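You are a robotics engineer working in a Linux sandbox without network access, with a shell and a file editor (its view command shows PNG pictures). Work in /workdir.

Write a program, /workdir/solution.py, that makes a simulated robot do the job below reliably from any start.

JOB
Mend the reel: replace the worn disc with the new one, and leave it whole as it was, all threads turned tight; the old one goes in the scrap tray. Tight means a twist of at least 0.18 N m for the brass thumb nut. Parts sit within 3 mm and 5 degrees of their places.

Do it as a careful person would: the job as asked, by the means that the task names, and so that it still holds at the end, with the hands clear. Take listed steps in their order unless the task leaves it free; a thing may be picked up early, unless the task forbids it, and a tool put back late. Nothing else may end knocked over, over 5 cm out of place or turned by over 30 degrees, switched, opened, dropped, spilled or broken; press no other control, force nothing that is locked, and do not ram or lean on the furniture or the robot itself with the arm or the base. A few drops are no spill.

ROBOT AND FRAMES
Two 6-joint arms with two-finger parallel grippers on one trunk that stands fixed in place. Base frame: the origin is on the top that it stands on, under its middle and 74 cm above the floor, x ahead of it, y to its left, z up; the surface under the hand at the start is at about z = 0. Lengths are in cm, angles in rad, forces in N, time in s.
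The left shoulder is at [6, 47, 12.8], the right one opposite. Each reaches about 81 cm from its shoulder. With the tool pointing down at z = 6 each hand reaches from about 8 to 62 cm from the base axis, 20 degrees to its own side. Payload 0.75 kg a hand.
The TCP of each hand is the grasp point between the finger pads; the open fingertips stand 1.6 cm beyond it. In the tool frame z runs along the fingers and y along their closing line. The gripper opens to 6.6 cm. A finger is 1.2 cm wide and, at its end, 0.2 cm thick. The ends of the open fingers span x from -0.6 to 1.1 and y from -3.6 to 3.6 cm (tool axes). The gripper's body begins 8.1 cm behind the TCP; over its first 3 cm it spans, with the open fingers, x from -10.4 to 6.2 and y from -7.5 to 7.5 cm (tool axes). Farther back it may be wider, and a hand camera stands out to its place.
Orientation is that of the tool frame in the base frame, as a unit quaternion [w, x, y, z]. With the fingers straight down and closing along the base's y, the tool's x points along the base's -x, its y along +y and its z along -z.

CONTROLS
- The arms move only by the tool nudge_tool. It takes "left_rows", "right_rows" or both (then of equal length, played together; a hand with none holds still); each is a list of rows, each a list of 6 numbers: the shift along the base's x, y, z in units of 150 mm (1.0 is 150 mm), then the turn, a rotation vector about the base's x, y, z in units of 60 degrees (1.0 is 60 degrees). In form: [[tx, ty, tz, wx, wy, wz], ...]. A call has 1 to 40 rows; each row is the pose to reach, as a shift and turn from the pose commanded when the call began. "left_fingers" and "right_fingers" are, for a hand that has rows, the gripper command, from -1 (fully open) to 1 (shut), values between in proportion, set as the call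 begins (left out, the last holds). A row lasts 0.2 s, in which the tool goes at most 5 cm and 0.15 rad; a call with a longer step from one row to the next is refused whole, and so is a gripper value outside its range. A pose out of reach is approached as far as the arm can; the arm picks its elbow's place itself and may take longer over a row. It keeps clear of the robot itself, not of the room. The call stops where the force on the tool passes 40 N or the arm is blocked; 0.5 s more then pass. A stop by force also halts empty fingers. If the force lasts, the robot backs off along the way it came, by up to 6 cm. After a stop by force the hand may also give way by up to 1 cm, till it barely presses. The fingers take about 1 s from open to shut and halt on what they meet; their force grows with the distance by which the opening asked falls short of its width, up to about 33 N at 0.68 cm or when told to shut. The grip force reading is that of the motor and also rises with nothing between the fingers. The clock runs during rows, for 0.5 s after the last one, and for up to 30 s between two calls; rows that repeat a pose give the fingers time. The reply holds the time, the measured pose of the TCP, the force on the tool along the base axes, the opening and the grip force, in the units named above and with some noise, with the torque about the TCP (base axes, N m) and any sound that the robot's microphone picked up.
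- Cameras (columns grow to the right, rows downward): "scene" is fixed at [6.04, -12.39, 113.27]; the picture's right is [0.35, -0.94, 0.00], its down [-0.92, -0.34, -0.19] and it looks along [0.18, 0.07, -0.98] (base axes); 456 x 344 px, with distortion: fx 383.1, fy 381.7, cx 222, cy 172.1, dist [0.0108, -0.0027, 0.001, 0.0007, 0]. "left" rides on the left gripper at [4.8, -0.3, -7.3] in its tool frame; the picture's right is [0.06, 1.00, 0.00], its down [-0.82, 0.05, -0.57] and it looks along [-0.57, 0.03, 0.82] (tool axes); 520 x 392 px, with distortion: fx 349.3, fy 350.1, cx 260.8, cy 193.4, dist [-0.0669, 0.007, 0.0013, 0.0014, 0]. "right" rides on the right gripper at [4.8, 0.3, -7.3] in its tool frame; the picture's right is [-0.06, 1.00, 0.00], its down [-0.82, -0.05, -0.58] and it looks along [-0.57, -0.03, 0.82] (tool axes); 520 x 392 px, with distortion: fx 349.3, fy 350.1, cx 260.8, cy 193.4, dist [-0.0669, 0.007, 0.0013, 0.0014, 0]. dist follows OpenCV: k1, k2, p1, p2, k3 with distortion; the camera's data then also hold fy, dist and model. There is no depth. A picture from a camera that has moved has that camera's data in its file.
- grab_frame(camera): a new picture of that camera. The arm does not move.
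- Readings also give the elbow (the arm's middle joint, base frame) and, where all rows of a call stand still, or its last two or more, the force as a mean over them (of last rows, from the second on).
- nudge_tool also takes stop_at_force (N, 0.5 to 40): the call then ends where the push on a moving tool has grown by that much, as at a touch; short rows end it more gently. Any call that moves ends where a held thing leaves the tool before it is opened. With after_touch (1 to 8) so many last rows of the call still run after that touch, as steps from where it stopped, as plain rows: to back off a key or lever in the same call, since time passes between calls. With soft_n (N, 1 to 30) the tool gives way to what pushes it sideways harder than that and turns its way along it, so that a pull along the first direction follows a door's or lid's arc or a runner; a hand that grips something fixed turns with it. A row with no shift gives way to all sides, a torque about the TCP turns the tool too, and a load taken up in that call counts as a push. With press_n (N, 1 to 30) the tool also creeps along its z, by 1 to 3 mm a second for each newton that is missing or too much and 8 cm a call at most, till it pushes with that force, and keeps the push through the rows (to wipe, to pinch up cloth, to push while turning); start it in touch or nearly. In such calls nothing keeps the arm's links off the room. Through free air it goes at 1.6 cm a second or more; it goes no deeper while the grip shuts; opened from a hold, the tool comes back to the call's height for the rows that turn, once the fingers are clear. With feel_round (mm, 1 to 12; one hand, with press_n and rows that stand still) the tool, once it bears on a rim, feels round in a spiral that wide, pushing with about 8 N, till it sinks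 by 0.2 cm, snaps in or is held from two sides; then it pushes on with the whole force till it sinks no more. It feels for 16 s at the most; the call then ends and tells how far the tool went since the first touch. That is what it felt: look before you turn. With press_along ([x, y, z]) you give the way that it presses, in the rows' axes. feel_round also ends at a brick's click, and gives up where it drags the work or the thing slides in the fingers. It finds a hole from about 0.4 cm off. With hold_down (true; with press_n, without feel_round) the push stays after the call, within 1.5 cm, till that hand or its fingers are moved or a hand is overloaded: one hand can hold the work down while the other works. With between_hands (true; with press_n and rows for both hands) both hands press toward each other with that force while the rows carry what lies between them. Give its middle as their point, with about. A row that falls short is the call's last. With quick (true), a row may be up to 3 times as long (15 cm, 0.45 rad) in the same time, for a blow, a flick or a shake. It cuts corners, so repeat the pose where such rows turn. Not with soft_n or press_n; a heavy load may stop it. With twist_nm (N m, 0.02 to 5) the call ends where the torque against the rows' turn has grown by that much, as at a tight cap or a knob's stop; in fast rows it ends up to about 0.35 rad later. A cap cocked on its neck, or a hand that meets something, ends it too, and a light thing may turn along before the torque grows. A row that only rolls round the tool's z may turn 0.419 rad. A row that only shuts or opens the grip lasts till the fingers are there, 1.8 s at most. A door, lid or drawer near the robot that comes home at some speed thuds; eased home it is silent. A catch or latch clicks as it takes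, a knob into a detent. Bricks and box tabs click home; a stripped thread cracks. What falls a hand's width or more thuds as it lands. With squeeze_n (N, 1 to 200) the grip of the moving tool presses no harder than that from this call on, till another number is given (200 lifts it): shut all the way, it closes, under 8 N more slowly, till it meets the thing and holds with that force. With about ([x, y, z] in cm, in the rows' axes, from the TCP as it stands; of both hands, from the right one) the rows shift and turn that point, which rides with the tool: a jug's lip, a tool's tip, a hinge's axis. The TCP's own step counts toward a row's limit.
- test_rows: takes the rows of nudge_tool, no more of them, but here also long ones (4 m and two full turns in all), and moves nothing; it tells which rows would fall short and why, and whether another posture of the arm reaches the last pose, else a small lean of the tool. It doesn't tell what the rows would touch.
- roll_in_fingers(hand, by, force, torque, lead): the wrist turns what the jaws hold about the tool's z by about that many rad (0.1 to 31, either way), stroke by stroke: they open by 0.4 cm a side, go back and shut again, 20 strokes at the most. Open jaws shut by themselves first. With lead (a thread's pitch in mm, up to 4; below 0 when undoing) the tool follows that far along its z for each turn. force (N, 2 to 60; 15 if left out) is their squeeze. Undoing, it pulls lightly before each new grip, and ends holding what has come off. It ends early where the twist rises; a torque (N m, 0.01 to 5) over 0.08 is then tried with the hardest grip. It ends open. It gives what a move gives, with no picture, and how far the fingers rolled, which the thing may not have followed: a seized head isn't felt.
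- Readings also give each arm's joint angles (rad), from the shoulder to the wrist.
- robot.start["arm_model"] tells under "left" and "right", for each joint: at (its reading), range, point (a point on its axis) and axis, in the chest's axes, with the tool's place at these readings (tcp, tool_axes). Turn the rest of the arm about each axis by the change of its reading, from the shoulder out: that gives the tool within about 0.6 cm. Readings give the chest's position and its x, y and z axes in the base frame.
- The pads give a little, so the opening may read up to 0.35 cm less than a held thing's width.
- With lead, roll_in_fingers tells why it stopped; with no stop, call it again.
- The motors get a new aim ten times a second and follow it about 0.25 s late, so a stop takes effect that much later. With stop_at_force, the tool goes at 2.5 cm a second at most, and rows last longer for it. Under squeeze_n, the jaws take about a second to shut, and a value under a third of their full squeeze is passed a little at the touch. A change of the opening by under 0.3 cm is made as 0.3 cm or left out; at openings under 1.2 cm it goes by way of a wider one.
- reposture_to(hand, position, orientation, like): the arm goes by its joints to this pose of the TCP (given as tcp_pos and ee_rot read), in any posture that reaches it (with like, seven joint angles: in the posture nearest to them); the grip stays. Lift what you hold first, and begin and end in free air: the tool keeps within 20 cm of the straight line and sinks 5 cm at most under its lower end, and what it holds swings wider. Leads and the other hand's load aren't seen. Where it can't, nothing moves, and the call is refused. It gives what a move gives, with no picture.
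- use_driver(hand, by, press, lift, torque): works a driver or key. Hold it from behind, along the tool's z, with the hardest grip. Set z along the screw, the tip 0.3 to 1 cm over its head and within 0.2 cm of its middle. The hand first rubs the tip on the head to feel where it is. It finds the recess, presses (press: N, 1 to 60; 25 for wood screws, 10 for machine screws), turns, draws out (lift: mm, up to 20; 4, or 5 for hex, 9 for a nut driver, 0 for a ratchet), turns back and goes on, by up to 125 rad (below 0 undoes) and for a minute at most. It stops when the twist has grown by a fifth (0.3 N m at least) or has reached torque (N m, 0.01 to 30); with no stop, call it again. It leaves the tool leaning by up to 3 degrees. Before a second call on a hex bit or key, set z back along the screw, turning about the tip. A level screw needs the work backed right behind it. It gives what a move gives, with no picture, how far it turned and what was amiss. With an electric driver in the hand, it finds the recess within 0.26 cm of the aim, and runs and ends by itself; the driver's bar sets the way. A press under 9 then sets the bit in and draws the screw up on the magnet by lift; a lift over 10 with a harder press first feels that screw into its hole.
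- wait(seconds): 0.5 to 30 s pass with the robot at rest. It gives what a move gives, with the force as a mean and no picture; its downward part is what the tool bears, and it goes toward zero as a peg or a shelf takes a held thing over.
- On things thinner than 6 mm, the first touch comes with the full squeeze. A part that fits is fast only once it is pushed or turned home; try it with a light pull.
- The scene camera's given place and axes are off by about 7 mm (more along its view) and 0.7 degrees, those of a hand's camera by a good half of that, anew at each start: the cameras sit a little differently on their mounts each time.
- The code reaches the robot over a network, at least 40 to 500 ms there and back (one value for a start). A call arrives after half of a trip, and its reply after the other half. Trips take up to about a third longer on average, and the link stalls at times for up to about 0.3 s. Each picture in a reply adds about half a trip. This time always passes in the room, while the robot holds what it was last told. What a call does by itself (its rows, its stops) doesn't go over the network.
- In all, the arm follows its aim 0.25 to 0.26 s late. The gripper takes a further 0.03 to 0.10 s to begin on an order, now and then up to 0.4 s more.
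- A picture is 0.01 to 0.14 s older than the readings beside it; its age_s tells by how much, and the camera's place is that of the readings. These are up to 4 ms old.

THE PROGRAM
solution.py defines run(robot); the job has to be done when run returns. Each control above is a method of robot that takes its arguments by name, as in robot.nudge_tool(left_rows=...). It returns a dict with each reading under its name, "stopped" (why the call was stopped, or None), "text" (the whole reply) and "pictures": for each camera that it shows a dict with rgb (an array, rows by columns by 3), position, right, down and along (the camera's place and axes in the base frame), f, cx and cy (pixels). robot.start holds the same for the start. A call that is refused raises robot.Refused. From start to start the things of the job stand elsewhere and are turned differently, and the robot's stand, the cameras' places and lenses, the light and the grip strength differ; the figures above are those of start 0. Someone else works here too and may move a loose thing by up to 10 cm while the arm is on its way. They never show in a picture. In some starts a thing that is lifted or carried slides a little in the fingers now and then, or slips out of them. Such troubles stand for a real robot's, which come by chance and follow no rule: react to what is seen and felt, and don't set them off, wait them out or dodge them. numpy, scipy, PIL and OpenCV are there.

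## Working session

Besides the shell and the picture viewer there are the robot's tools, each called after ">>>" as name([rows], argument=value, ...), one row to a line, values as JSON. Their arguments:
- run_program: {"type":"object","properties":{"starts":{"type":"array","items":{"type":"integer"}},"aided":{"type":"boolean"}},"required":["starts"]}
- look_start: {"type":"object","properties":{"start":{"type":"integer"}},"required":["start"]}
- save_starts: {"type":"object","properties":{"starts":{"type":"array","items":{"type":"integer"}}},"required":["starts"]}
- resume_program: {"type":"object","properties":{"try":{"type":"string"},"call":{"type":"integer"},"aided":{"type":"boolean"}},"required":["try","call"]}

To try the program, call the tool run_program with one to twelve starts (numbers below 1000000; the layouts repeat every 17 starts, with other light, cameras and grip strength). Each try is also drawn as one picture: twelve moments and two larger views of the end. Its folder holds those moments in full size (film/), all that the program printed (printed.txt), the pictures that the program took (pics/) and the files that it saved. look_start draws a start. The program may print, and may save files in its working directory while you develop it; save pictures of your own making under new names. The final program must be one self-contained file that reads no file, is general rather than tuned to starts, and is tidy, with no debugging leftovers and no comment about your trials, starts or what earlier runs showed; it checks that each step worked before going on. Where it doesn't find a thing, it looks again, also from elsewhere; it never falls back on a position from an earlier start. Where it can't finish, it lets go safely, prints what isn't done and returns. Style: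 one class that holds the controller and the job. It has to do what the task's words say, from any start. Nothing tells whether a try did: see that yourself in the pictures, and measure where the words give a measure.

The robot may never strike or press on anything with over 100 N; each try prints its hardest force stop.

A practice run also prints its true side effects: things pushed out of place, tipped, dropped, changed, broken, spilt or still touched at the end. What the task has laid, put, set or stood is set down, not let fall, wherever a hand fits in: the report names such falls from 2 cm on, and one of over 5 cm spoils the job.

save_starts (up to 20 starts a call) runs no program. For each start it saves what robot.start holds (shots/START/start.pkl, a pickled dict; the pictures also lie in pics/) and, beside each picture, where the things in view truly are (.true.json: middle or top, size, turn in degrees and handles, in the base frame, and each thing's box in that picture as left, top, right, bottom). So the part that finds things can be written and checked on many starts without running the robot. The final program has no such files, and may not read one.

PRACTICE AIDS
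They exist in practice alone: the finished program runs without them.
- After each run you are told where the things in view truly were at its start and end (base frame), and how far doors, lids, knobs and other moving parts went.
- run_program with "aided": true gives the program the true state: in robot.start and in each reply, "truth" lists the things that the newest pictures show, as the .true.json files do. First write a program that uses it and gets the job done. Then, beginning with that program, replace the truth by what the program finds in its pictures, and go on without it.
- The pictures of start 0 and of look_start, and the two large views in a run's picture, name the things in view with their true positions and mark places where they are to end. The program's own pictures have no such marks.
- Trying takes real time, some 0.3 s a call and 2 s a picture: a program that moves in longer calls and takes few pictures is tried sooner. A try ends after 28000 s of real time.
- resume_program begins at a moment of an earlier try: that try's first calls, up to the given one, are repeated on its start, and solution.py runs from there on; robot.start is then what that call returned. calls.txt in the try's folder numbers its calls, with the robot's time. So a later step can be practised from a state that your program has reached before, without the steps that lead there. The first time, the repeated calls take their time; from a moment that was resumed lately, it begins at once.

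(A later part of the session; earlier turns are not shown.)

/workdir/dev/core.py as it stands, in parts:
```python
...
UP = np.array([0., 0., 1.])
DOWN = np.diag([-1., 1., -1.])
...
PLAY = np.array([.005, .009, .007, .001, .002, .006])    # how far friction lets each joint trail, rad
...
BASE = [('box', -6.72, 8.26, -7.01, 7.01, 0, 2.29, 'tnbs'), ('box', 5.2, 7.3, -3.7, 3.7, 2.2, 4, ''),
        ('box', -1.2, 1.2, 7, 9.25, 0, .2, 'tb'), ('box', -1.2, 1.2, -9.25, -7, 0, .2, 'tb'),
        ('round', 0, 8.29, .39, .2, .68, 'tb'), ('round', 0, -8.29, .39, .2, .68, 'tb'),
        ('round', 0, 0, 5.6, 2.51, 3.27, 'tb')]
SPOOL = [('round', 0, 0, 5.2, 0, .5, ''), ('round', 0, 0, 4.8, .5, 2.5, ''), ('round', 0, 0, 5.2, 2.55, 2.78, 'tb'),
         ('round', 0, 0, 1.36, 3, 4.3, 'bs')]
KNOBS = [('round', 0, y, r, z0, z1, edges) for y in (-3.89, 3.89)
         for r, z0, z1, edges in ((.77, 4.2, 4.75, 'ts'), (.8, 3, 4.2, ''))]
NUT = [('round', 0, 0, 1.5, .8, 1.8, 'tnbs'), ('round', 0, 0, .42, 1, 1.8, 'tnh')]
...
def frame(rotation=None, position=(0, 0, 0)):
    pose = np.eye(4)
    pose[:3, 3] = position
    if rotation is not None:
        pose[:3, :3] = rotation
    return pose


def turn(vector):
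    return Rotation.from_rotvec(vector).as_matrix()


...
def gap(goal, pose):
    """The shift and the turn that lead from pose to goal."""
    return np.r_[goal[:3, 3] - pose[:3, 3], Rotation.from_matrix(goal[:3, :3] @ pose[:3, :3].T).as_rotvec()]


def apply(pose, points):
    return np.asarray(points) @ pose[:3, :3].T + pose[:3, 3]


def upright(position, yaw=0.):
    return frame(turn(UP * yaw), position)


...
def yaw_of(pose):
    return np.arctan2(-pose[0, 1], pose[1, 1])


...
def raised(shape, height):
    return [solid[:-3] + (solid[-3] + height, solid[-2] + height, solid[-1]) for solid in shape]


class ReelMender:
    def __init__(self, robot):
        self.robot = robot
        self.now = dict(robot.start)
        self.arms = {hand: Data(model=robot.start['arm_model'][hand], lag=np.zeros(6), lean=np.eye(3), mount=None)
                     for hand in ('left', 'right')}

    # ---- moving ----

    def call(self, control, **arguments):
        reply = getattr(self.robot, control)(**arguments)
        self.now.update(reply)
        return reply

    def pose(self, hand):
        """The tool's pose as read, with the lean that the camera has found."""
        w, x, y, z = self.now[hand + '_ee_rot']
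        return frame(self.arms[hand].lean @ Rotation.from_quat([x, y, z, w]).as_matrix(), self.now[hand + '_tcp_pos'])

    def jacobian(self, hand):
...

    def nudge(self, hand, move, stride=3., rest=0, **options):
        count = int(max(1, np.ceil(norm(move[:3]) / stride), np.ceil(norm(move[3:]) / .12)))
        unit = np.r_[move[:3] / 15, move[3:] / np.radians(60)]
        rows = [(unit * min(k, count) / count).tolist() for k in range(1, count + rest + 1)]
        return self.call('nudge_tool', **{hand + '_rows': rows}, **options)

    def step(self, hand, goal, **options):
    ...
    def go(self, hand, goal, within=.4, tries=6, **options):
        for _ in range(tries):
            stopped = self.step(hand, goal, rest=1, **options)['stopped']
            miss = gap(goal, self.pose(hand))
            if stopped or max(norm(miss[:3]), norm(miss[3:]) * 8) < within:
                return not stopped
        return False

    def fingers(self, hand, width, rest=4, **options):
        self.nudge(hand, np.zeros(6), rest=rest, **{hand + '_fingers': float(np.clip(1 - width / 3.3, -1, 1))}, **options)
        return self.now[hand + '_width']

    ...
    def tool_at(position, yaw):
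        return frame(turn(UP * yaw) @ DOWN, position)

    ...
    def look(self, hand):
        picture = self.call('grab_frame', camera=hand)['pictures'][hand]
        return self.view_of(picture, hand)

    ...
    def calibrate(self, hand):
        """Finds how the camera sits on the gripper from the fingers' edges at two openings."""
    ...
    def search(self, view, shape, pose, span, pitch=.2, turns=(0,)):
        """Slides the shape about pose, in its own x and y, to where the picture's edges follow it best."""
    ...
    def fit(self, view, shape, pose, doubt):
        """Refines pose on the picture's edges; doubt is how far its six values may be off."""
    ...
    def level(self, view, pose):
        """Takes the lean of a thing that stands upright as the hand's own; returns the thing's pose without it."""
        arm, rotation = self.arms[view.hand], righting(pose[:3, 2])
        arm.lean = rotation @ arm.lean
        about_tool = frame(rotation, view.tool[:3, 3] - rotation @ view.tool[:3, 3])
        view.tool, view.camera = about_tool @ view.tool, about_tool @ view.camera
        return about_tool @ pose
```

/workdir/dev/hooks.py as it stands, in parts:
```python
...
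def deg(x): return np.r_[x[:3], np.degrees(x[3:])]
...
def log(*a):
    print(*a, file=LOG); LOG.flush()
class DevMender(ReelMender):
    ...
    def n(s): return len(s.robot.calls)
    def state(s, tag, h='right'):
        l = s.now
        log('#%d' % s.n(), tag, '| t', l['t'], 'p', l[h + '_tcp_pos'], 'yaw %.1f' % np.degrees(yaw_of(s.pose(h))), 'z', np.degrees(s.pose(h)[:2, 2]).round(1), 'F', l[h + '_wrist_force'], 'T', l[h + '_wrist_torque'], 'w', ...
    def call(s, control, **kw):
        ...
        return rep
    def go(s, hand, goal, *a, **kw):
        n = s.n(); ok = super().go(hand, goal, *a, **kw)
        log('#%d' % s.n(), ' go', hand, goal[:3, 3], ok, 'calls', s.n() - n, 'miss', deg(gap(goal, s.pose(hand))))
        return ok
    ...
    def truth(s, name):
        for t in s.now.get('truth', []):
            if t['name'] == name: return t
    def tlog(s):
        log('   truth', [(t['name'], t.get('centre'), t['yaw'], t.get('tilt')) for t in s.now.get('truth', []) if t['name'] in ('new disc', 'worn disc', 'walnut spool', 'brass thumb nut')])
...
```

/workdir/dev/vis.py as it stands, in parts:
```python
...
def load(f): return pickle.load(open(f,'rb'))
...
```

View /workdir/viz/a.png

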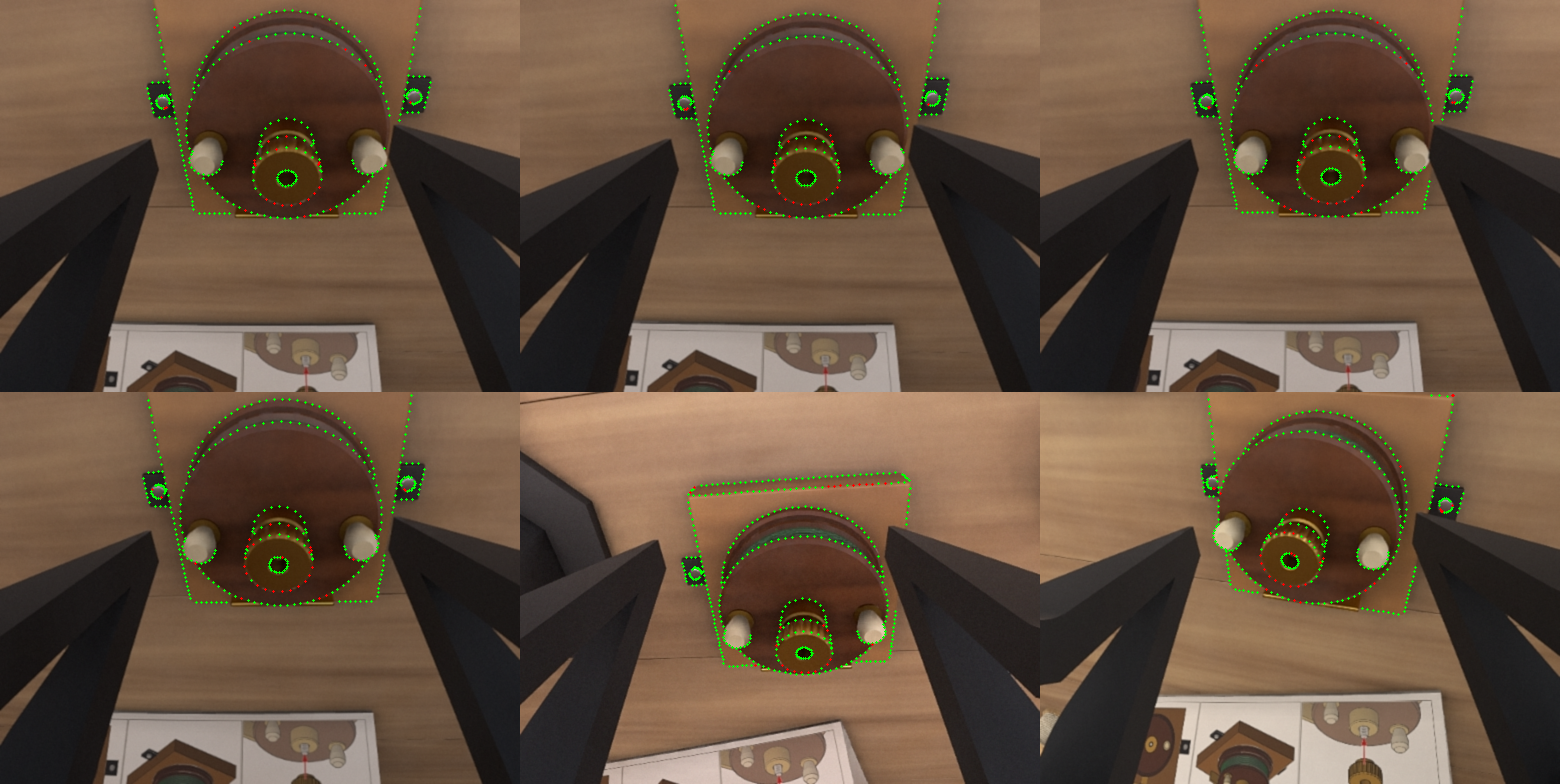

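```bash
cd /workdir; python3 dev/mont.py runs/005_start0/pics/0{20,23,38}_right.png -g 1.3 -o viz/a.png
```

```text
(no output)
```

View /workdir/viz/a.png

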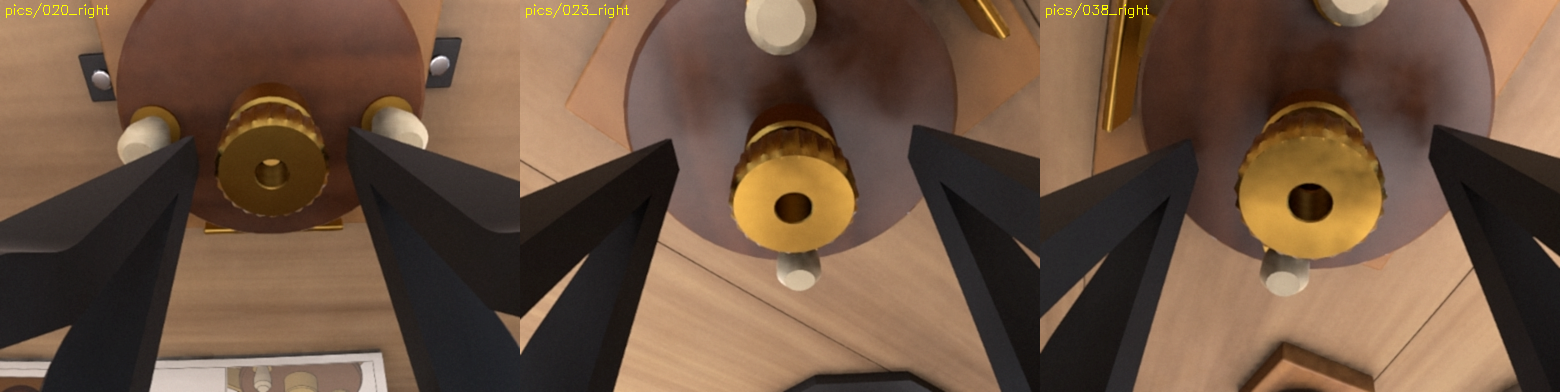

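```bash
cd /workdir; python3 - <<'EOF'
s=open('dev/core.py').read()
s=s.replace("""        rows = [(unit * min(k, count) / count).tolist() for k in range(1, count + rest + 1)]
""","""        rows = [(unit * min(k, count) / count).tolist() for k in range(1, count + rest + 1)]
        self.arms[hand].aim = turn(move[3:]) @ self.arms[hand].aim
""")
s=s.replace("""                     for hand in ('left', 'right')}
""","""                     for hand in ('left', 'right')}
        for hand, arm in self.arms.items():
            arm.aim = self.pose(hand)[:3, :3]
""")
s=s.replace("""    def fingers(self""","""    def roll(self, hand, angle, rise=0., **options):
        \"\"\"Turns the last joint alone; a positive angle is clockwise from above.\"\"\"
        return self.nudge(hand, np.r_[0, 0, rise, self.arms[hand].aim[:, 2] * angle], **options)

    def fingers(self""")
open('dev/core.py','w').write(s)
s=open('dev/hooks.py').read()
s=s.replace("'w', l[h + '_width']","'q', l[h + '_joint angles'][:2] + l[h + '_joint angles'][3:], 'w', l[h + '_width']")
open('dev/hooks.py','w').write(s)
EOF
cat > dev/e4.py <<'EOF'
def script(m):
    h='right'; c=np.array(m.truth('walnut spool')['centre'])*[1,1,0]
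    p=m.pose(h)[:3,3]
    m.go(h,m.tool_at([p[0],p[1],max(p[2],30)],0),2); m.go(h,m.tool_at([20,-5,30],0),2); m.go(h,m.tool_at([20,-5,16],0),2)
    log('cal',m.calibrate(h),m.arms[h].mount[:3,3])
    full=BASE+raised(SPOOL+KNOBS,3.6)+raised(NUT,8)
    reel=upright(c)
    for off,d in(((-4,0,19),.06),((-1,0,13.5),.01)):
        m.go(h,m.tool_at(apply(reel,off),0),.2)
        v=m.look(h); r=m.fit(v,full,m.search(v,full,reel,2.5),[2,2,2,d,d,.05]); reel=m.level(v,r.pose); log(reel[:3,3])
    m.fingers(h,4.2)
    m.go(h,m.tool_at(apply(reel,(0,0,12)),0),.08)
    m.go(h,m.tool_at(apply(reel,(0,0,10.6)),0),.08); m.state('at nut')
    log('aim vs read',np.degrees(Rotation.from_matrix(m.arms[h].aim@(m.arms[h].lean.T@m.pose(h)[:3,:3]).T).as_rotvec()), 'lag', np.degrees(m.jacobian(h)[3:]@m.arms[h].lag))
    for a in(1.2,-1.6,-1.6,1.6,1.6): m.roll(h,a,rest=1); m.state('roll')
    m.fingers(h,0,squeeze_n=25); m.state('grip'); m.look(h)
    for k in range(14):
        m.roll(h,-.015 if k<10 else -.05,rest=2); m.state('undo')
    m.roll(h,-4.0,.06,rest=1); m.state('undo'); m.look(h); m.tlog()
    for k in range(4):
        m.fingers(h,3.9); m.roll(h,4.2); m.fingers(h,0,squeeze_n=12); m.state('grip'); m.roll(h,-4.2,.08,rest=1); m.state('undo'); m.look(h); m.tlog()
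EOF
cat dev/core.py dev/hooks.py dev/e4.py > solution.py
cat > dev/l.sh <<'EOF'
#!/bin/bash
# show the log of the newest run
d=$(ls -d /workdir/runs/*_start${1:-*} | sort | tail -1); echo $d; sed 's/  */ /g; s/\[ /[/g; s/ \]/]/g' $d/log.txt
EOF
chmod +x dev/l.sh
```

```text
(no output)
```

>>> run_program(starts=[0], aided=true)

```text
start 0: the program ran to its end; ended at 154 s after 64 calls; force stops 0; side effects: tr nut is still touched; picture: runs/006_start0/film.png
truly, at the start (base frame, cm): new disc middle [19.9, 4.8, 2.7], turned -99.0 degrees; walnut spool middle [28.0, -17.0, 6.1], turned -90.0 degrees; brass thumb nut middle [28.0, -17.0, 8.9], turned -90.0 degrees; scrap top [19.7, 27.4, 0.4], turned -63.0 degrees; spares block middle [19.9, 4.8, 1.6], turned -99.0 degrees; scrap tray middle [19.7, 27.4, 1.4], turned -63.0 degrees; reel leaflet middle [63.9, -28.1, 13.3], turned -88.0 degrees
truly, at the end (base frame, cm): new disc middle [19.9, 4.8, 2.7], turned -99.0 degrees; walnut spool middle [28.0, -17.0, 6.1], turned -90.0 degrees; brass thumb nut middle [28.0, -17.0, 9.3], turned 32.0 degrees; scrap top [19.7, 27.4, 0.4], turned -63.0 degrees; spares block middle [19.9, 4.8, 1.6], turned -99.0 degrees; scrap tray middle [19.7, 27.4, 1.4], turned -63.0 degrees; reel leaflet middle [63.9, -28.1, 13.3], turned -88.0 degrees
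```

```bash
cd /workdir; dev/l.sh | tail -n +12 | sed "s/('new disc[^)]*)//"
```

```text
#20 go right [27.63 -16.59 12.19] True calls 6 miss [-0.04 -0.02 0.03 0.17 0.13 0.22]
#21 go right [27.63 -16.59 10.79] True calls 1 miss [-0.05 0.03 0. -0.05 0.13 0.11]
#21 at nut | t 25.9 p [27.68, -16.62, 10.79] yaw -0.1 z [0.1 0.1] F [0.4, 0.3, 1.3] T [-0.03, 0.01, -0.09] q [0.93, 0.103, 1.855, 0.042, 1.157, 0.916] w 4.2 gf 0.1 
aim vs read [-0.38 0.68 0.4] lag [-0.61 0.51 0.09]
#22 roll | t 29.0 p [27.64, -16.99, 10.42] yaw -68.5 z [-0.2 -1.6] F [-1.9, -2.6, -1.8] T [0.06, 0.0, 0.06] q [0.932, 0.112, 1.855, 0.028, 1.173, 2.115] w 4.2 gf 0.0 
#23 roll | t 32.7 p [27.69, -16.77, 10.38] yaw 22.6 z [-1. -0.2] F [-0.3, 0.1, -0.3] T [0.09, -0.02, -0.08] q [0.922, 0.112, 1.855, 0.054, 1.162, 0.504] w 4.2 gf 0.1 
#24 roll | t 36.5 p [27.42, -16.96, 10.45] yaw 114.6 z [-2.6 -0.9] F [-3.4, -3.9, -1.0] T [0.02, -0.08, -0.08] q [0.915, 0.117, 1.847, 0.072, 1.192, -1.114] w 4.2 gf 0.0 
#25 roll | t 40.1 p [27.84, -16.91, 10.16] yaw 23.2 z [-1.2 -0.4] F [3.3, 2.6, -0.7] T [0.08, -0.01, 0.04] q [0.915, 0.119, 1.857, 0.058, 1.161, 0.487] w 4.2 gf 0.1 
#26 roll | t 43.8 p [27.75, -17.09, 10.17] yaw -68.5 z [-0.2 -2.] F [0.5, -0.6, -0.5] T [0.01, 0.06, 0.08] q [0.93, 0.117, 1.857, 0.024, 1.169, 2.114] w 4.2 gf 0.1 
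#27 grip | t 45.9 p [27.83, -17.05, 10.2] yaw -68.6 z [0. -1.8] F [0.5, -1.7, -0.2] T [0.14, -0.06, 0.1] q [0.929, 0.117, 1.854, 0.023, 1.168, 2.117] w 2.88 gf 22.5 
#29 undo | t 47.4 p [27.83, -17.04, 10.2] yaw -68.1 z [0. -1.8] F [-0.4, -0.8, 0.2] T [-0.04, -0.1, -0.12] q [0.93, 0.117, 1.854, 0.023, 1.168, 2.108] w 2.88 gf 23.0 
#30 undo | t 48.7 p [27.84, -17.04, 10.2] yaw -67.6 z [0.1 -1.8] F [0.3, -1.1, 0.8] T [-0.02, -0.17, -0.15] q [0.929, 0.117, 1.854, 0.023, 1.168, 2.1] w 2.88 gf 22.5 
#31 undo | t 50.0 p [27.85, -17.04, 10.2] yaw -66.8 z [0.1 -1.8] F [0.1, -1.9, 0.1] T [0.06, -0.23, -0.12] q [0.929, 0.119, 1.854, 0.023, 1.168, 2.084] w 2.88 gf 22.7 
#32 undo | t 51.3 p [27.85, -17.04, 10.2] yaw -65.7 z [0.1 -1.8] F [0.6, -0.4, -0.3] T [0.06, -0.17, -0.11] q [0.929, 0.119, 1.854, 0.023, 1.168, 2.066] w 2.88 gf 22.6 
#33 undo | t 52.5 p [27.86, -17.03, 10.2] yaw -64.7 z [-0.1 -1.8] F [0.4, 0.1, -0.1] T [0.05, -0.18, -0.12] q [0.929, 0.119, 1.854, 0.023, 1.168, 2.047] w 2.88 gf 22.7 
#34 undo | t 53.8 p [27.87, -17.03, 10.2] yaw -64.2 z [0.1 -1.8] F [0.4, -0.4, -0.7] T [0.03, -0.14, -0.14] q [0.929, 0.119, 1.854, 0.024, 1.168, 2.039] w 2.88 gf 22.6 
#35 undo | t 55.1 p [27.88, -17.03, 10.2] yaw -63.2 z [0.1 -1.8] F [1.7, -0.2, -0.4] T [-0.07, -0.08, -0.12] q [0.929, 0.119, 1.854, 0.024, 1.168, 2.023] w 2.88 gf 22.9 
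#36 undo | t 56.4 p [27.88, -17.02, 10.21] yaw -62.5 z [-0. -1.7] F [0.9, -0.2, -0.2] T [0.09, -0.19, -0.11] q [0.929, 0.119, 1.854, 0.024, 1.168, 2.009] w 2.88 gf 23.2 
#37 undo | t 57.7 p [27.89, -17.01, 10.23] yaw -61.6 z [-0. -1.7] F [2.4, -1.1, 0.0] T [-0.01, -0.13, -0.12] q [0.929, 0.119, 1.854, 0.024, 1.168, 1.993] w 2.88 gf 22.9 
#38 undo | t 58.9 p [27.9, -17.0, 10.24] yaw -60.8 z [0.1 -1.7] F [0.9, -0.8, 0.5] T [0.01, -0.13, -0.12] q [0.929, 0.119, 1.854, 0.024, 1.168, 1.979] w 2.88 gf 22.9 
#39 undo | t 60.2 p [27.92, -16.99, 10.24] yaw -57.8 z [0.1 -1.6] F [1.8, 0.2, -0.6] T [0.06, -0.12, -0.08] q [0.929, 0.119, 1.854, 0.023, 1.166, 1.927] w 2.88 gf 22.5 
#40 undo | t 61.5 p [27.94, -16.98, 10.24] yaw -54.9 z [0.1 -1.6] F [0.4, -0.2, -0.3] T [0.0, -0.16, -0.17] q [0.929, 0.119, 1.854, 0.023, 1.164, 1.876] w 2.88 gf 22.2 
#41 undo | t 62.8 p [27.97, -16.97, 10.23] yaw -52.0 z [0.2 -1.5] F [3.2, 2.4, 0.0] T [-0.04, -0.1, -0.07] q [0.927, 0.119, 1.854, 0.023, 1.162, 1.824] w 2.88 gf 23.0 
#42 undo | t 64.0 p [27.99, -16.96, 10.23] yaw -49.6 z [0.2 -1.5] F [3.7, 3.3, 0.0] T [0.0, -0.11, -0.11] q [0.927, 0.119, 1.854, 0.024, 1.162, 1.78] w 2.88 gf 23.1 
#43 undo | t 71.7 p [27.46, -16.54, 10.41] yaw -179.6 z [-2.3 -1.8] F [-2.7, -0.5, -0.1] T [0.37, -0.01, -0.1] q [0.93, 0.134, 1.824, 0.056, 1.204, -2.241] w 2.88 gf 22.3 
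 truth [, ('walnut spool', [28.0, -17.0, 6.1], -90.0, 0), ('brass thumb nut', [28.0, -17.0, 9.0], 149.0, 0)]
#47 grip | t 84.2 p [27.88, -16.92, 10.27] yaw -59.9 z [-0.1 -1.4] F [0.6, -0.1, -0.2] T [0.08, 0.03, 0.01] q [0.927, 0.119, 1.852, 0.03, 1.168, 1.96] w 2.92 gf 10.1 
#48 undo | t 92.3 p [27.77, -16.53, 10.53] yaw -179.8 z [-1.7 -1.4] F [0.1, 2.7, -5.3] T [0.14, -0.05, -0.14] q [0.925, 0.133, 1.824, 0.052, 1.197, -2.241] w 2.92 gf 9.9 
 truth [, ('walnut spool', [28.0, -17.0, 6.1], -90.0, 0), ('brass thumb nut', [28.0, -17.0, 9.1], 32.0, 0)]
#52 grip | t 104.8 p [27.88, -16.96, 10.39] yaw -60.0 z [-0.1 -1.8] F [0.5, -0.3, 0.0] T [-0.08, 0.03, 0.03] q [0.93, 0.117, 1.848, 0.024, 1.175, 1.967] w 2.95 gf 10.2 
#53 undo | t 112.9 p [27.78, -16.55, 10.62] yaw -179.6 z [-1.7 -1.3] F [0.3, 2.4, -6.2] T [0.22, -0.15, -0.14] q [0.925, 0.129, 1.824, 0.054, 1.199, -2.246] w 2.92 gf 9.6 
 truth [, ('walnut spool', [28.0, -17.0, 6.1], -90.0, 0), ('brass thumb nut', [28.0, -17.0, 9.1], -103.0, 0)]
#57 grip | t 125.3 p [27.86, -16.93, 10.41] yaw -60.1 z [0.2 -1.6] F [1.6, 2.9, -0.4] T [-0.08, 0.0, 0.02] q [0.93, 0.115, 1.85, 0.024, 1.171, 1.97] w 2.95 gf 9.8 
#58 undo | t 133.4 p [27.76, -16.55, 10.67] yaw -179.9 z [-1.7 -1.4] F [0.6, 3.4, -5.8] T [0.15, -0.05, -0.13] q [0.925, 0.129, 1.822, 0.051, 1.201, -2.239] w 2.92 gf 9.5 
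 truth [, ('walnut spool', [28.0, -17.0, 6.1], -90.0, 0), ('brass thumb nut', [28.0, -17.0, 9.2], 145.0, 0)]
#62 grip | t 145.7 p [27.94, -17.02, 10.49] yaw -59.8 z [0. -1.7] F [0.7, 1.0, 0.5] T [0.12, -0.04, 0.06] q [0.927, 0.113, 1.848, 0.026, 1.175, 1.96] w 2.92 gf 9.5 
#63 undo | t 153.8 p [27.62, -16.55, 10.74] yaw -179.3 z [-1.8 -1.2] F [0.2, 3.3, -5.5] T [0.13, -0.14, -0.14] q [0.925, 0.126, 1.826, 0.056, 1.201, -2.248] w 2.92 gf 9.9 
 truth [, ('walnut spool', [28.0, -17.0, 6.1], -90.0, 0), ('brass thumb nut', [28.0, -17.0, 9.3], 32.0, 0)]
```

```bash
cd /workdir; python3 - <<'EOF'
import pickle
for s in range(17):
    d=pickle.load(open(f'shots/{s}/start.pkl','rb')); print(s,d['right_ee_rot'],d['left_ee_rot'],d['right_wrist_force'])
EOF
python3 - <<'EOF'
s=open('dev/core.py').read()
s=s.replace("""            arm.aim = self.pose(hand)[:3, :3]
""","""            arm.aim = turn(UP * yaw_of(self.pose(hand))) @ DOWN
""")
open('dev/core.py','w').write(s)
s=open('dev/e4.py').read()
s=s[:s.index("    m.fingers(h,0,squeeze_n=25)")]+"""    m.go(h,m.tool_at(apply(reel,(0,0,10.6)),-1.2),.08)
    m.fingers(h,0,squeeze_n=25); m.state('grip'); m.look(h)
    for k in range(5):
        m.roll(h,-.015,rest=2); m.state('undo')
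    m.roll(h,-4.15,.07,rest=1); m.state('undo'); m.look(h); m.tlog()
    for k in range(14):
        m.fingers(h,3.9); m.roll(h,4.2); m.fingers(h,0,squeeze_n=12); m.roll(h,-4.2,.08,rest=1); m.state('undo')
        z=m.pose(h)[2,3]; m.nudge(h,np.r_[0,0,1.,0,0,0],rest=2); m.state('pull'); m.look(h); m.tlog()
        if m.pose(h)[2,3]-z>.4: break
        m.nudge(h,np.r_[0,0,-1.,0,0,0])
    m.nudge(h,np.r_[0,0,2.,0,0,0]); m.look(h)
"""
open('dev/e4.py','w').write(s)
EOF
cat dev/core.py dev/hooks.py dev/e4.py > solution.py
```

```text
0 [-0.007, -0.004, 1.0, -0.007] [-0.006, 0.003, 1.0, 0.009] [-0.4, 0.7, 0.5]
1 [-0.007, 0.0, 1.0, -0.005] [-0.009, 0.001, 1.0, -0.001] [0.0, -0.4, -0.2]
2 [-0.008, 0.004, 1.0, -0.001] [-0.01, 0.0, 1.0, 0.001] [-0.7, 0.3, -1.0]
3 [-0.008, -0.001, 1.0, -0.002] [-0.01, 0.004, 1.0, 0.001] [0.0, 0.1, 0.2]
4 [-0.009, 0.001, 1.0, -0.001] [-0.01, -0.001, 1.0, 0.002] [-0.5, -0.8, 0.1]
5 [-0.007, 0.001, 1.0, -0.003] [-0.01, 0.001, 1.0, 0.001] [-0.1, 0.5, -0.6]
6 [-0.007, -0.001, 1.0, -0.005] [-0.008, -0.001, 1.0, 0.0] [0.3, -0.4, 0.2]
7 [-0.006, 0.0, 1.0, -0.004] [-0.009, 0.0, 1.0, 0.0] [0.2, 0.0, -0.2]
8 [-0.009, 0.001, 1.0, 0.0] [-0.008, -0.001, 1.0, 0.001] [0.3, 0.4, 0.0]
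9 [-0.008, 0.001, 1.0, -0.002] [-0.009, 0.0, 1.0, -0.001] [0.8, 0.3, -0.6]
10 [-0.007, 0.0, 1.0, -0.004] [-0.005, 0.004, 1.0, 0.011] [0.3, 0.1, 0.1]
11 [-0.007, -0.001, 1.0, -0.003] [-0.01, 0.001, 1.0, 0.0] [-0.4, -0.7, 1.3]
12 [-0.007, -0.002, 1.0, -0.005] [-0.008, 0.004, 1.0, 0.01] [-0.4, -0.5, 0.0]
13 [-0.009, 0.0, 1.0, -0.003] [-0.009, -0.001, 1.0, 0.001] [-0.1, 0.1, -0.6]
14 [-0.007, 0.001, 1.0, -0.002] [-0.009, 0.0, 1.0, 0.001] [-0.4, -0.2, -0.5]
15 [-0.008, 0.0, 1.0, -0.004] [-0.009, 0.0, 1.0, 0.001] [0.7, -0.1, 0.6]
16 [-0.007, -0.001, 1.0, -0.006] [-0.009, 0.004, 1.0, 0.001] [0.6, 0.7, -0.2]
```

>>> run_program(starts=[0], aided=true)

```text
start 0: the program ran to its end; ended at 161 s after 71 calls; force stops 0; side effects: none; picture: runs/007_start0/film.png
truly, at the start (base frame, cm): new disc middle [19.9, 4.8, 2.7], turned -99.0 degrees; walnut spool middle [28.0, -17.0, 6.1], turned -90.0 degrees; brass thumb nut middle [28.0, -17.0, 8.9], turned -90.0 degrees; scrap top [19.7, 27.4, 0.4], turned -63.0 degrees; spares block middle [19.9, 4.8, 1.6], turned -99.0 degrees; scrap tray middle [19.7, 27.4, 1.4], turned -63.0 degrees; reel leaflet middle [63.9, -28.1, 13.3], turned -88.0 degrees
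truly, at the end (base frame, cm): new disc middle [19.9, 4.8, 2.7], turned -99.0 degrees; walnut spool middle [28.0, -17.0, 6.1], turned -90.0 degrees; brass thumb nut middle [28.0, -17.0, 9.3], turned 21.0 degrees; scrap top [19.7, 27.4, 0.4], turned -63.0 degrees; spares block middle [19.9, 4.8, 1.6], turned -99.0 degrees; scrap tray middle [19.7, 27.4, 1.4], turned -63.0 degrees; reel leaflet middle [63.9, -28.1, 13.3], turned -88.0 degrees
```

```bash
cd /workdir; dev/l.sh | tail -n +14 | sed "s/\[('new disc[^)]*), ('waln[^)]*)//; s/| t [0-9.]* //"
```

```text
#22 at nut p [27.59, -16.54, 10.69] yaw 0.1 z [0.2 -0.] F [0.6, 0.5, -1.4] T [-0.07, 0.02, -0.08] q [0.934, 0.103, 1.857, 0.042, 1.152, 0.915] w 4.2 gf 0.1 
aim vs read [1.69 -1.21 0.03] lag [0.86 -0.59 0.03]
#23 roll p [27.83, -16.56, 10.92] yaw -68.3 z [0.4 0.2] F [0.7, 0.9, -0.8] T [-0.02, 0.07, 0.08] q [0.93, 0.101, 1.852, 0.04, 1.155, 2.105] w 4.2 gf 0.1 
#24 roll p [27.84, -16.47, 11.0] yaw 22.8 z [0.3 0.5] F [1.6, 2.8, -0.6] T [-0.02, 0.04, -0.05] q [0.929, 0.099, 1.852, 0.044, 1.154, 0.513] w 4.2 gf 0.1 
#25 roll p [27.79, -16.59, 11.03] yaw 114.6 z [0.2 0.2] F [-0.5, 0.7, -0.9] T [0.05, -0.05, -0.06] q [0.929, 0.098, 1.852, 0.044, 1.159, -1.089] w 4.2 gf 0.0 
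#26 roll p [27.87, -16.52, 11.07] yaw 23.6 z [0.5 0.4] F [1.0, 2.1, -0.3] T [0.02, -0.03, 0.05] q [0.929, 0.098, 1.852, 0.042, 1.155, 0.499] w 4.2 gf 0.0 
#27 roll p [27.86, -16.6, 11.1] yaw -68.6 z [0.4 0.2] F [0.8, 0.5, -1.4] T [0.0, 0.03, 0.07] q [0.929, 0.098, 1.85, 0.04, 1.157, 2.11] w 4.2 gf 0.0 
#33 go right [27.64 -16.59 10.79] False calls 6 miss [0.01 0.07 0.13 0.52 -0.18 0.47]
#34 grip p [27.66, -16.6, 10.66] yaw -69.3 z [-0.2 -0.2] F [-3.7, -4.5, 0.2] T [0.18, -0.1, -0.02] q [0.93, 0.106, 1.854, 0.045, 1.159, 2.121] w 2.88 gf 22.5 
#36 undo p [27.66, -16.6, 10.66] yaw -69.2 z [-0.3 -0.3] F [-3.1, -4.1, -0.9] T [0.17, -0.17, -0.17] q [0.93, 0.108, 1.85, 0.045, 1.162, 2.119] w 2.89 gf 21.9 
#37 undo p [27.67, -16.59, 10.66] yaw -68.6 z [-0.4 -0.5] F [-4.8, -3.9, 0.5] T [0.17, -0.17, -0.13] q [0.93, 0.11, 1.848, 0.045, 1.166, 2.108] w 2.89 gf 22.3 
#38 undo p [27.67, -16.59, 10.66] yaw -67.1 z [-0.5 -0.5] F [-2.6, -1.9, 3.0] T [-0.17, 0.02, -0.09] q [0.93, 0.11, 1.848, 0.045, 1.166, 2.082] w 2.89 gf 21.9 
#39 undo p [27.67, -16.59, 10.66] yaw -66.2 z [-0.4 -0.4] F [-2.5, -1.4, 3.5] T [-0.19, 0.02, -0.1] q [0.929, 0.11, 1.848, 0.045, 1.166, 2.066] w 2.89 gf 22.1 
#40 undo p [27.67, -16.59, 10.66] yaw -65.4 z [-0.4 -0.4] F [-2.2, -1.0, 2.9] T [-0.13, 0.02, -0.08] q [0.929, 0.11, 1.848, 0.045, 1.166, 2.053] w 2.89 gf 22.0 
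#41 undo p [27.62, -16.56, 10.76] yaw 172.2 z [-0.7 -0.6] F [-2.5, -3.4, 0.1] T [0.16, -0.04, -0.1] q [0.93, 0.112, 1.843, 0.045, 1.175, -2.093] w 2.89 gf 22.6 
 truth , ('brass thumb nut', [28.0, -17.0, 9.0], 151.0, 0)]
#46 undo p [27.74, -16.57, 10.84] yaw 172.3 z [-0.6 -0.5] F [-3.6, -2.1, -0.5] T [0.05, 0.01, -0.16] q [0.929, 0.112, 1.841, 0.045, 1.175, -2.096] w 2.9 gf 9.4 
#47 pull p [27.72, -16.57, 11.09] yaw 172.4 z [-0.8 -0.8] F [-0.9, 3.0, -9.0] T [0.18, -0.1, -0.12] q [0.929, 0.112, 1.831, 0.045, 1.192, -2.098] w 2.92 gf 10.1 
 truth , ('brass thumb nut', [28.0, -17.0, 9.1], 26.0, 0)]
#53 undo p [27.68, -16.55, 10.94] yaw 172.3 z [-0.7 -0.5] F [-2.7, -1.4, -0.3] T [0.04, 0.04, -0.13] q [0.929, 0.11, 1.84, 0.047, 1.18, -2.096] w 2.95 gf 10.4 
#54 pull p [27.65, -16.54, 11.26] yaw 172.4 z [-0.8 -0.8] F [-1.3, 1.5, -9.6] T [0.18, -0.04, -0.13] q [0.929, 0.11, 1.827, 0.047, 1.197, -2.098] w 2.96 gf 9.8 
 truth , ('brass thumb nut', [28.0, -17.0, 9.1], -95.0, 0)]
#60 undo p [27.66, -16.56, 11.05] yaw 172.2 z [-0.6 -0.5] F [-2.2, -0.1, 3.1] T [0.01, 0.1, -0.05] q [0.929, 0.108, 1.838, 0.047, 1.183, -2.094] w 2.9 gf 10.4 
#61 pull p [27.63, -16.56, 11.25] yaw 172.3 z [-0.8 -0.7] F [-1.3, 1.1, -10.0] T [0.22, -0.05, -0.08] q [0.93, 0.108, 1.831, 0.045, 1.194, -2.094] w 2.9 gf 10.1 
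 truth , ('brass thumb nut', [28.0, -17.0, 9.2], 140.0, 0)]
#67 undo p [27.67, -16.56, 11.09] yaw 172.1 z [-0.6 -0.6] F [-3.6, -1.3, -2.5] T [0.14, -0.01, -0.1] q [0.93, 0.108, 1.836, 0.044, 1.185, -2.091] w 2.92 gf 9.8 
#68 pull p [27.66, -16.54, 11.5] yaw 172.5 z [-1. -1.] F [-1.1, -0.2, -7.4] T [0.1, -0.11, -0.12] q [0.93, 0.108, 1.822, 0.045, 1.206, -2.098] w 2.92 gf 9.9 
 truth , ('brass thumb nut', [28.0, -17.0, 9.3], 21.0, 0)]
#70 nudge_tool ['stopped in row 1 (right hand): the held thing left the tool; the commanded pose is now the measured one']
```

```bash
cd /workdir; python3 - <<'EOF'
s=open('dev/core.py').read()
a=s.index("    def nudge(self"); b=s.index("    def roll(self")
s=s[:a]+'''    def nudge(self, hand, move, lead=None, stride=3., rest=0, **options):
        """Shifts and turns the commanded pose by move; it goes further by lead first and takes that back."""
        far = move if lead is None else move + lead
        count = int(max(1, np.ceil(norm(far[:3]) / stride), np.ceil(norm(far[3:]) / .12)))
        path = [far * k / count for k in range(1, count + 1)] + ([] if lead is None else [far, far, far, move])
        rows = np.array(path + [move] * rest) / np.repeat([15, np.radians(60)], 3)
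        reply = self.call('nudge_tool', **{hand + '_rows': rows.tolist()}, **options)
        arm = self.arms[hand]
        arm.aim = arm.lean.T @ self.pose(hand)[:3, :3] if reply['stopped'] else turn(move[3:]) @ arm.aim
        return reply

    def step(self, hand, goal, **options):
        """One straight move; each joint that has to turn is led by as much as its friction makes it trail."""
        move = gap(goal, self.pose(hand))
        move[3:] = self.arms[hand].lean.T @ move[3:]
        jacobian = self.jacobian(hand)
        need = np.linalg.lstsq(jacobian, move, rcond=1e-3)[0]
        lead = jacobian @ (PLAY * np.clip(need / .002, -1, 1)) if abs(need).max() < .4 else None
        return self.nudge(hand, move, lead, **options)

    def go(self, hand, goal, within=.4, tries=6, **options):
        for _ in range(tries):
            stopped = self.step(hand, goal, **options)['stopped']
            miss = gap(goal, self.pose(hand))
            if stopped or max(norm(miss[:3]), norm(miss[3:]) * 6) < within:
                return not stopped
        return False

'''+s[b:]
s=s.replace(" lag=np.zeros(6),","")
open('dev/core.py','w').write(s)
s=open('dev/hooks.py').read()
s=s.replace("""    def go(s, hand""","""    def step(s, hand, goal, **kw):
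        a = gap(goal, s.pose(hand)); rep = super().step(hand, goal, **kw)
        if getattr(s, 'verbose', 0): log('#%d' % s.n(), '   step', deg(a), '->', deg(gap(goal, s.pose(hand))), s.now[hand + '_wrist_force'])
        return rep
    def go(s, hand""")
open('dev/hooks.py','w').write(s)
EOF
cat > dev/e4.py <<'EOF'
def script(m):
    h='right'; c=np.array(m.truth('walnut spool')['centre'])*[1,1,0]
    p=m.pose(h)[:3,3]
    m.go(h,m.tool_at([p[0],p[1],max(p[2],30)],0),2); m.go(h,m.tool_at([20,-5,30],0),2); m.go(h,m.tool_at([20,-5,16],0),2)
    log('cal',m.calibrate(h),m.arms[h].mount[:3,3])
    full=BASE+raised(SPOOL+KNOBS,3.6)+raised(NUT,8)
    reel=upright(c); m.verbose=1
    for off,d in(((-4,0,19),.06),((-1,0,13.5),.01)):
        m.go(h,m.tool_at(apply(reel,off),0),.2)
        v=m.look(h); r=m.fit(v,full,m.search(v,full,reel,2.5),[2,2,2,d,d,.05]); reel=m.level(v,r.pose); log(reel[:3,3])
    m.fingers(h,4.2)
    m.roll(h,2.0); yaw=yaw_of(m.pose(h))
    m.go(h,m.tool_at(apply(reel,(0,0,12)),yaw),.08)
    m.go(h,m.tool_at(apply(reel,(0,0,10.6)),yaw),.08); m.state('at nut')
    for k in range(14):
        m.fingers(h,0,squeeze_n=25); m.roll(h,-4.7,.09,rest=1); m.state('undo')
        z=m.pose(h)[2,3]; m.nudge(h,np.r_[0,0,1.,0,0,0],rest=2); m.state('pull'); m.tlog()
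        if m.pose(h)[2,3]-z>.5: break
        m.nudge(h,np.r_[0,0,-1.,0,0,0]); m.fingers(h,3.9); m.roll(h,4.7)
    m.look(h); m.tlog()
    m.nudge(h,np.r_[0,0,2.,0,0,0]); m.look(h); m.tlog(); m.verbose=0
    m.roll(h,2.7); m.look(h); m.tlog()
    def views(tag):
        for off,R in(((-4,0,19),DOWN),((-4,0,14),DOWN),((1,0,15),turn([0,.5,0])@DOWN),((-10,0,15),DOWN),((-12,0,9),turn([0,-.3,0])@DOWN),((-10,0,16),DOWN)):
            m.go(h,frame(R,apply(reel,off)),.5); m.look(h); log(tag,m.n())
    park=reel[:3,3]+[3,14,0]
    m.go(h,m.tool_at(park+[0,0,14],0),.5); m.look(h)
    m.go(h,m.tool_at(park+[0,0,4],0),.2); m.look(h); m.verbose=1
    for z in np.arange(3.2,1.9,-.2): m.step(h,m.tool_at(park+[0,0,z],0))
    m.verbose=0; m.look(h); m.tlog(); m.fingers(h,5); m.look(h); m.tlog(); m.go(h,m.tool_at(park+[-3,0,7],0),.5); m.look(h);m.tlog(); m.go(h,m.tool_at(park+[0,0,16],0),.5); m.fingers(h,6.6)
    views('S1')
    pickle.dump((reel,m.arms),open('/tmp/st.pkl','wb'))
    m.go(h,m.tool_at(apply(reel,(0,0,13)),0),.2); m.fingers(h,3.8)
    m.go(h,m.tool_at(apply(reel,(.2,0,8.45)),0),.08); m.look(h); m.fingers(h,0,squeeze_n=200); m.state('spool'); m.look(h); m.verbose=1
    for z in np.arange(9,15.6,.7): m.step(h,m.tool_at(apply(reel,(.2,0,z)),0))
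    m.verbose=0; m.look(h); m.tlog(); m.call('wait',seconds=2); m.state('hold')
    park=reel[:3,3]+[14,14,0]
    m.go(h,m.tool_at(apply(reel,(-10,0,16)),0),.5); m.look(h)
    m.go(h,m.tool_at(park+[0,0,16],0),.5); m.look(h); m.go(h,m.tool_at(park+[0,0,6],0),.2); m.verbose=1
    for z in np.arange(5.4,4.1,-.2): m.step(h,m.tool_at(park+[0,0,z],0))
    m.verbose=0; m.look(h); m.fingers(h,4); m.go(h,m.tool_at(park+[0,0,12],0),.5); m.fingers(h,6.6); m.look(h); m.tlog(); m.go(h,m.tool_at(park+[0,0,17],0),.5)
    views('S2'); m.tlog()
EOF
cat dev/core.py dev/hooks.py dev/e4.py > solution.py
```

```text
(no output)
```

>>> run_program(starts=[0], aided=true)

```text
start 0: the program crashed; ended at 48 s after 29 calls; force stops 0; side effects: tr nut is still touched; picture: runs/008_start0/film.png
truly, at the start (base frame, cm): new disc middle [19.9, 4.8, 2.7], turned -99.0 degrees; walnut spool middle [28.0, -17.0, 6.1], turned -90.0 degrees; brass thumb nut middle [28.0, -17.0, 8.9], turned -90.0 degrees; scrap top [19.7, 27.4, 0.4], turned -63.0 degrees; spares block middle [19.9, 4.8, 1.6], turned -99.0 degrees; scrap tray middle [19.7, 27.4, 1.4], turned -63.0 degrees; reel leaflet middle [63.9, -28.1, 13.3], turned -88.0 degrees
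truly, at the end (base frame, cm): new disc middle [19.9, 4.8, 2.7], turned -99.0 degrees; walnut spool middle [28.0, -17.0, 6.1], turned -90.0 degrees; brass thumb nut middle [28.0, -17.0, 8.9], turned -90.0 degrees; scrap top [19.7, 27.4, 0.4], turned -63.0 degrees; spares block middle [19.9, 4.8, 1.6], turned -99.0 degrees; scrap tray middle [19.7, 27.4, 1.4], turned -63.0 degrees; reel leaflet middle [63.9, -28.1, 13.3], turned -88.0 degrees
Traceback (most recent call last):
  File "solution.py", line 415, in run
    try: script(m)
         ~~~~~~^^^
  File "solution.py", line 433, in script
    m.fingers(h,0,squeeze_n=25); m.roll(h,-4.7,.09,rest=1); m.state('undo')
                                 ~~~~~~^^^^^^^^^^^^^^^^^^^
  File "solution.py", line 142, in roll
    return self.nudge(hand, np.r_[0, 0, rise, self.arms[hand].aim[:, 2] * angle], **options)
           ~~~~~~~~~~^^^^^^^^^^^^^^^^^^^^^^^^^^^^^^^^^^^^^^^^^^^^^^^^^^^^^^^^^^^^^^^^^^^^^^^
  File "solution.py", line 118, in nudge
    reply = self.call('nudge_tool', **{hand + '_rows': rows.tolist()}, **options)
  File "solution.py", line 384, in call
    rep = super().call(control, **kw)
  File "solution.py", line 93, in call
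    reply = getattr(self.robot, control)(**arguments)
  File "solution.py", line 369, in f
    try: rep = getattr(s.r, name)(**kw)
               ~~~~~~~~~~~~~~~~~~^^^^^^
Refused: the rows must be a list of 1 to 40 entries
```

```bash
cd /workdir; dev/l.sh | sed "s/\[('new disc[^)]*), //; s/| t [0-9.]* //; s/ q \[[^]]*\]//" | grep -v ' go ' | cut -c1-200
```

```text
/workdir/runs/008_start0
cal True [4.84 0.09 -7.02]
#8 step [4.01 -11.55 3.26 0.57 -0.23 0.11] -> [0.03 -0.33 -0.3 -0.34 0.23 0.46] [2.0, 4.8, 2.4]
#9 step [0.03 -0.33 -0.3 -0.34 0.23 0.46] -> [0.07 0.3 -0.15 -0.46 0. -0.34] [-0.1, 0.4, -0.9]
#10 step [0.07 0.3 -0.15 -0.46 0. -0.34] -> [-0.05 0.15 -0.01 0.11 -0.34 0.] [-0.1, -1.1, -0.9]
#11 fit 17 [27.11 -15.81 0.08] yaw -0.9 z [1.23 -2.63] match 0.96 seen 0.78
[27.52 -16.68 0.11]
#12 step [2.47 0.49 -5.4 2.74 0.89 0.01] -> [-0.07 -0.05 -0.13 -0.01 0.31 -0.01] [0.8, 0.9, 0.3]
#13 fit 17 [27.7 -16.59 0.2] yaw -1.2 z [-0.33 0.03] match 0.91 seen 0.72
[27.62 -16.58 0.19]
#16 step [1.05 0.13 -1.47 0.07 -0.05 -0.] -> [0.18 0.01 0.11 0.23 -0.08 0.32] [1.7, 1.6, -0.5]
#17 step [0.18 0.01 0.11 0.23 -0.08 0.32] -> [-0.04 0.1 0.02 -0.12 -0.18 0.] [-1.9, -2.6, -1.6]
#18 step [-0.04 0.1 0.02 -0.12 -0.18 0.] -> [0.04 -0.19 -0.24 -0.12 0.24 -0.01] [0.4, 1.1, -0.1]
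#19 step [0.04 -0.19 -0.24 -0.12 0.24 -0.01] -> [-0.11 0.26 0.14 0.13 -0.15 0.16] [-0.8, -0.6, 0.0]
#20 step [-0.11 0.26 0.14 0.13 -0.15 0.16] -> [0.03 -0.14 -0.11 -0.15 0.08 -0.1] [-1.0, -0.5, -0.7]
#21 step [0.03 -0.14 -0.11 -0.15 0.08 -0.1] -> [0.02 -0.06 0.06 -0.15 0.08 -0.] [0.0, -1.3, -0.4]
#22 step [0.02 -0.06 -1.34 -0.15 0.08 -0.] -> [0.01 0.01 0.16 0.39 -0.12 0.] [0.3, -0.9, -1.5]
#23 step [0.01 0.01 0.16 0.39 -0.12 0.] -> [-0.03 -0.13 0.06 -0.24 0.01 -0.1] [1.7, 2.9, 0.4]
#24 step [-0.03 -0.13 0.06 -0.24 0.01 -0.1] -> [-0.08 0.03 -0.18 -0.02 0.3 0.25] [1.2, 0.6, -0.3]
#25 step [-0.08 0.03 -0.18 -0.02 0.3 0.25] -> [0.2 0.22 0.14 0.35 -0.28 -0.15] [-0.9, -1.3, -0.6]
#26 step [0.2 0.22 0.14 0.35 -0.28 -0.15] -> [-0.06 -0.07 -0.02 -0.09 -0.02 -0.1] [-0.3, -0.2, -0.6]
#27 step [-0.06 -0.07 -0.02 -0.09 -0.02 -0.1] -> [-0.03 -0.03 -0.03 0.01 0.04 -0.] [-0.7, 0.4, -0.4]
#27 at nut p [27.65, -16.55, 10.82] yaw -114.3 z [0. -0.] F [-0.7, 0.4, -0.4] T [-0.05, 0.04, 0.07] w 4.2 gf 0.1 
```

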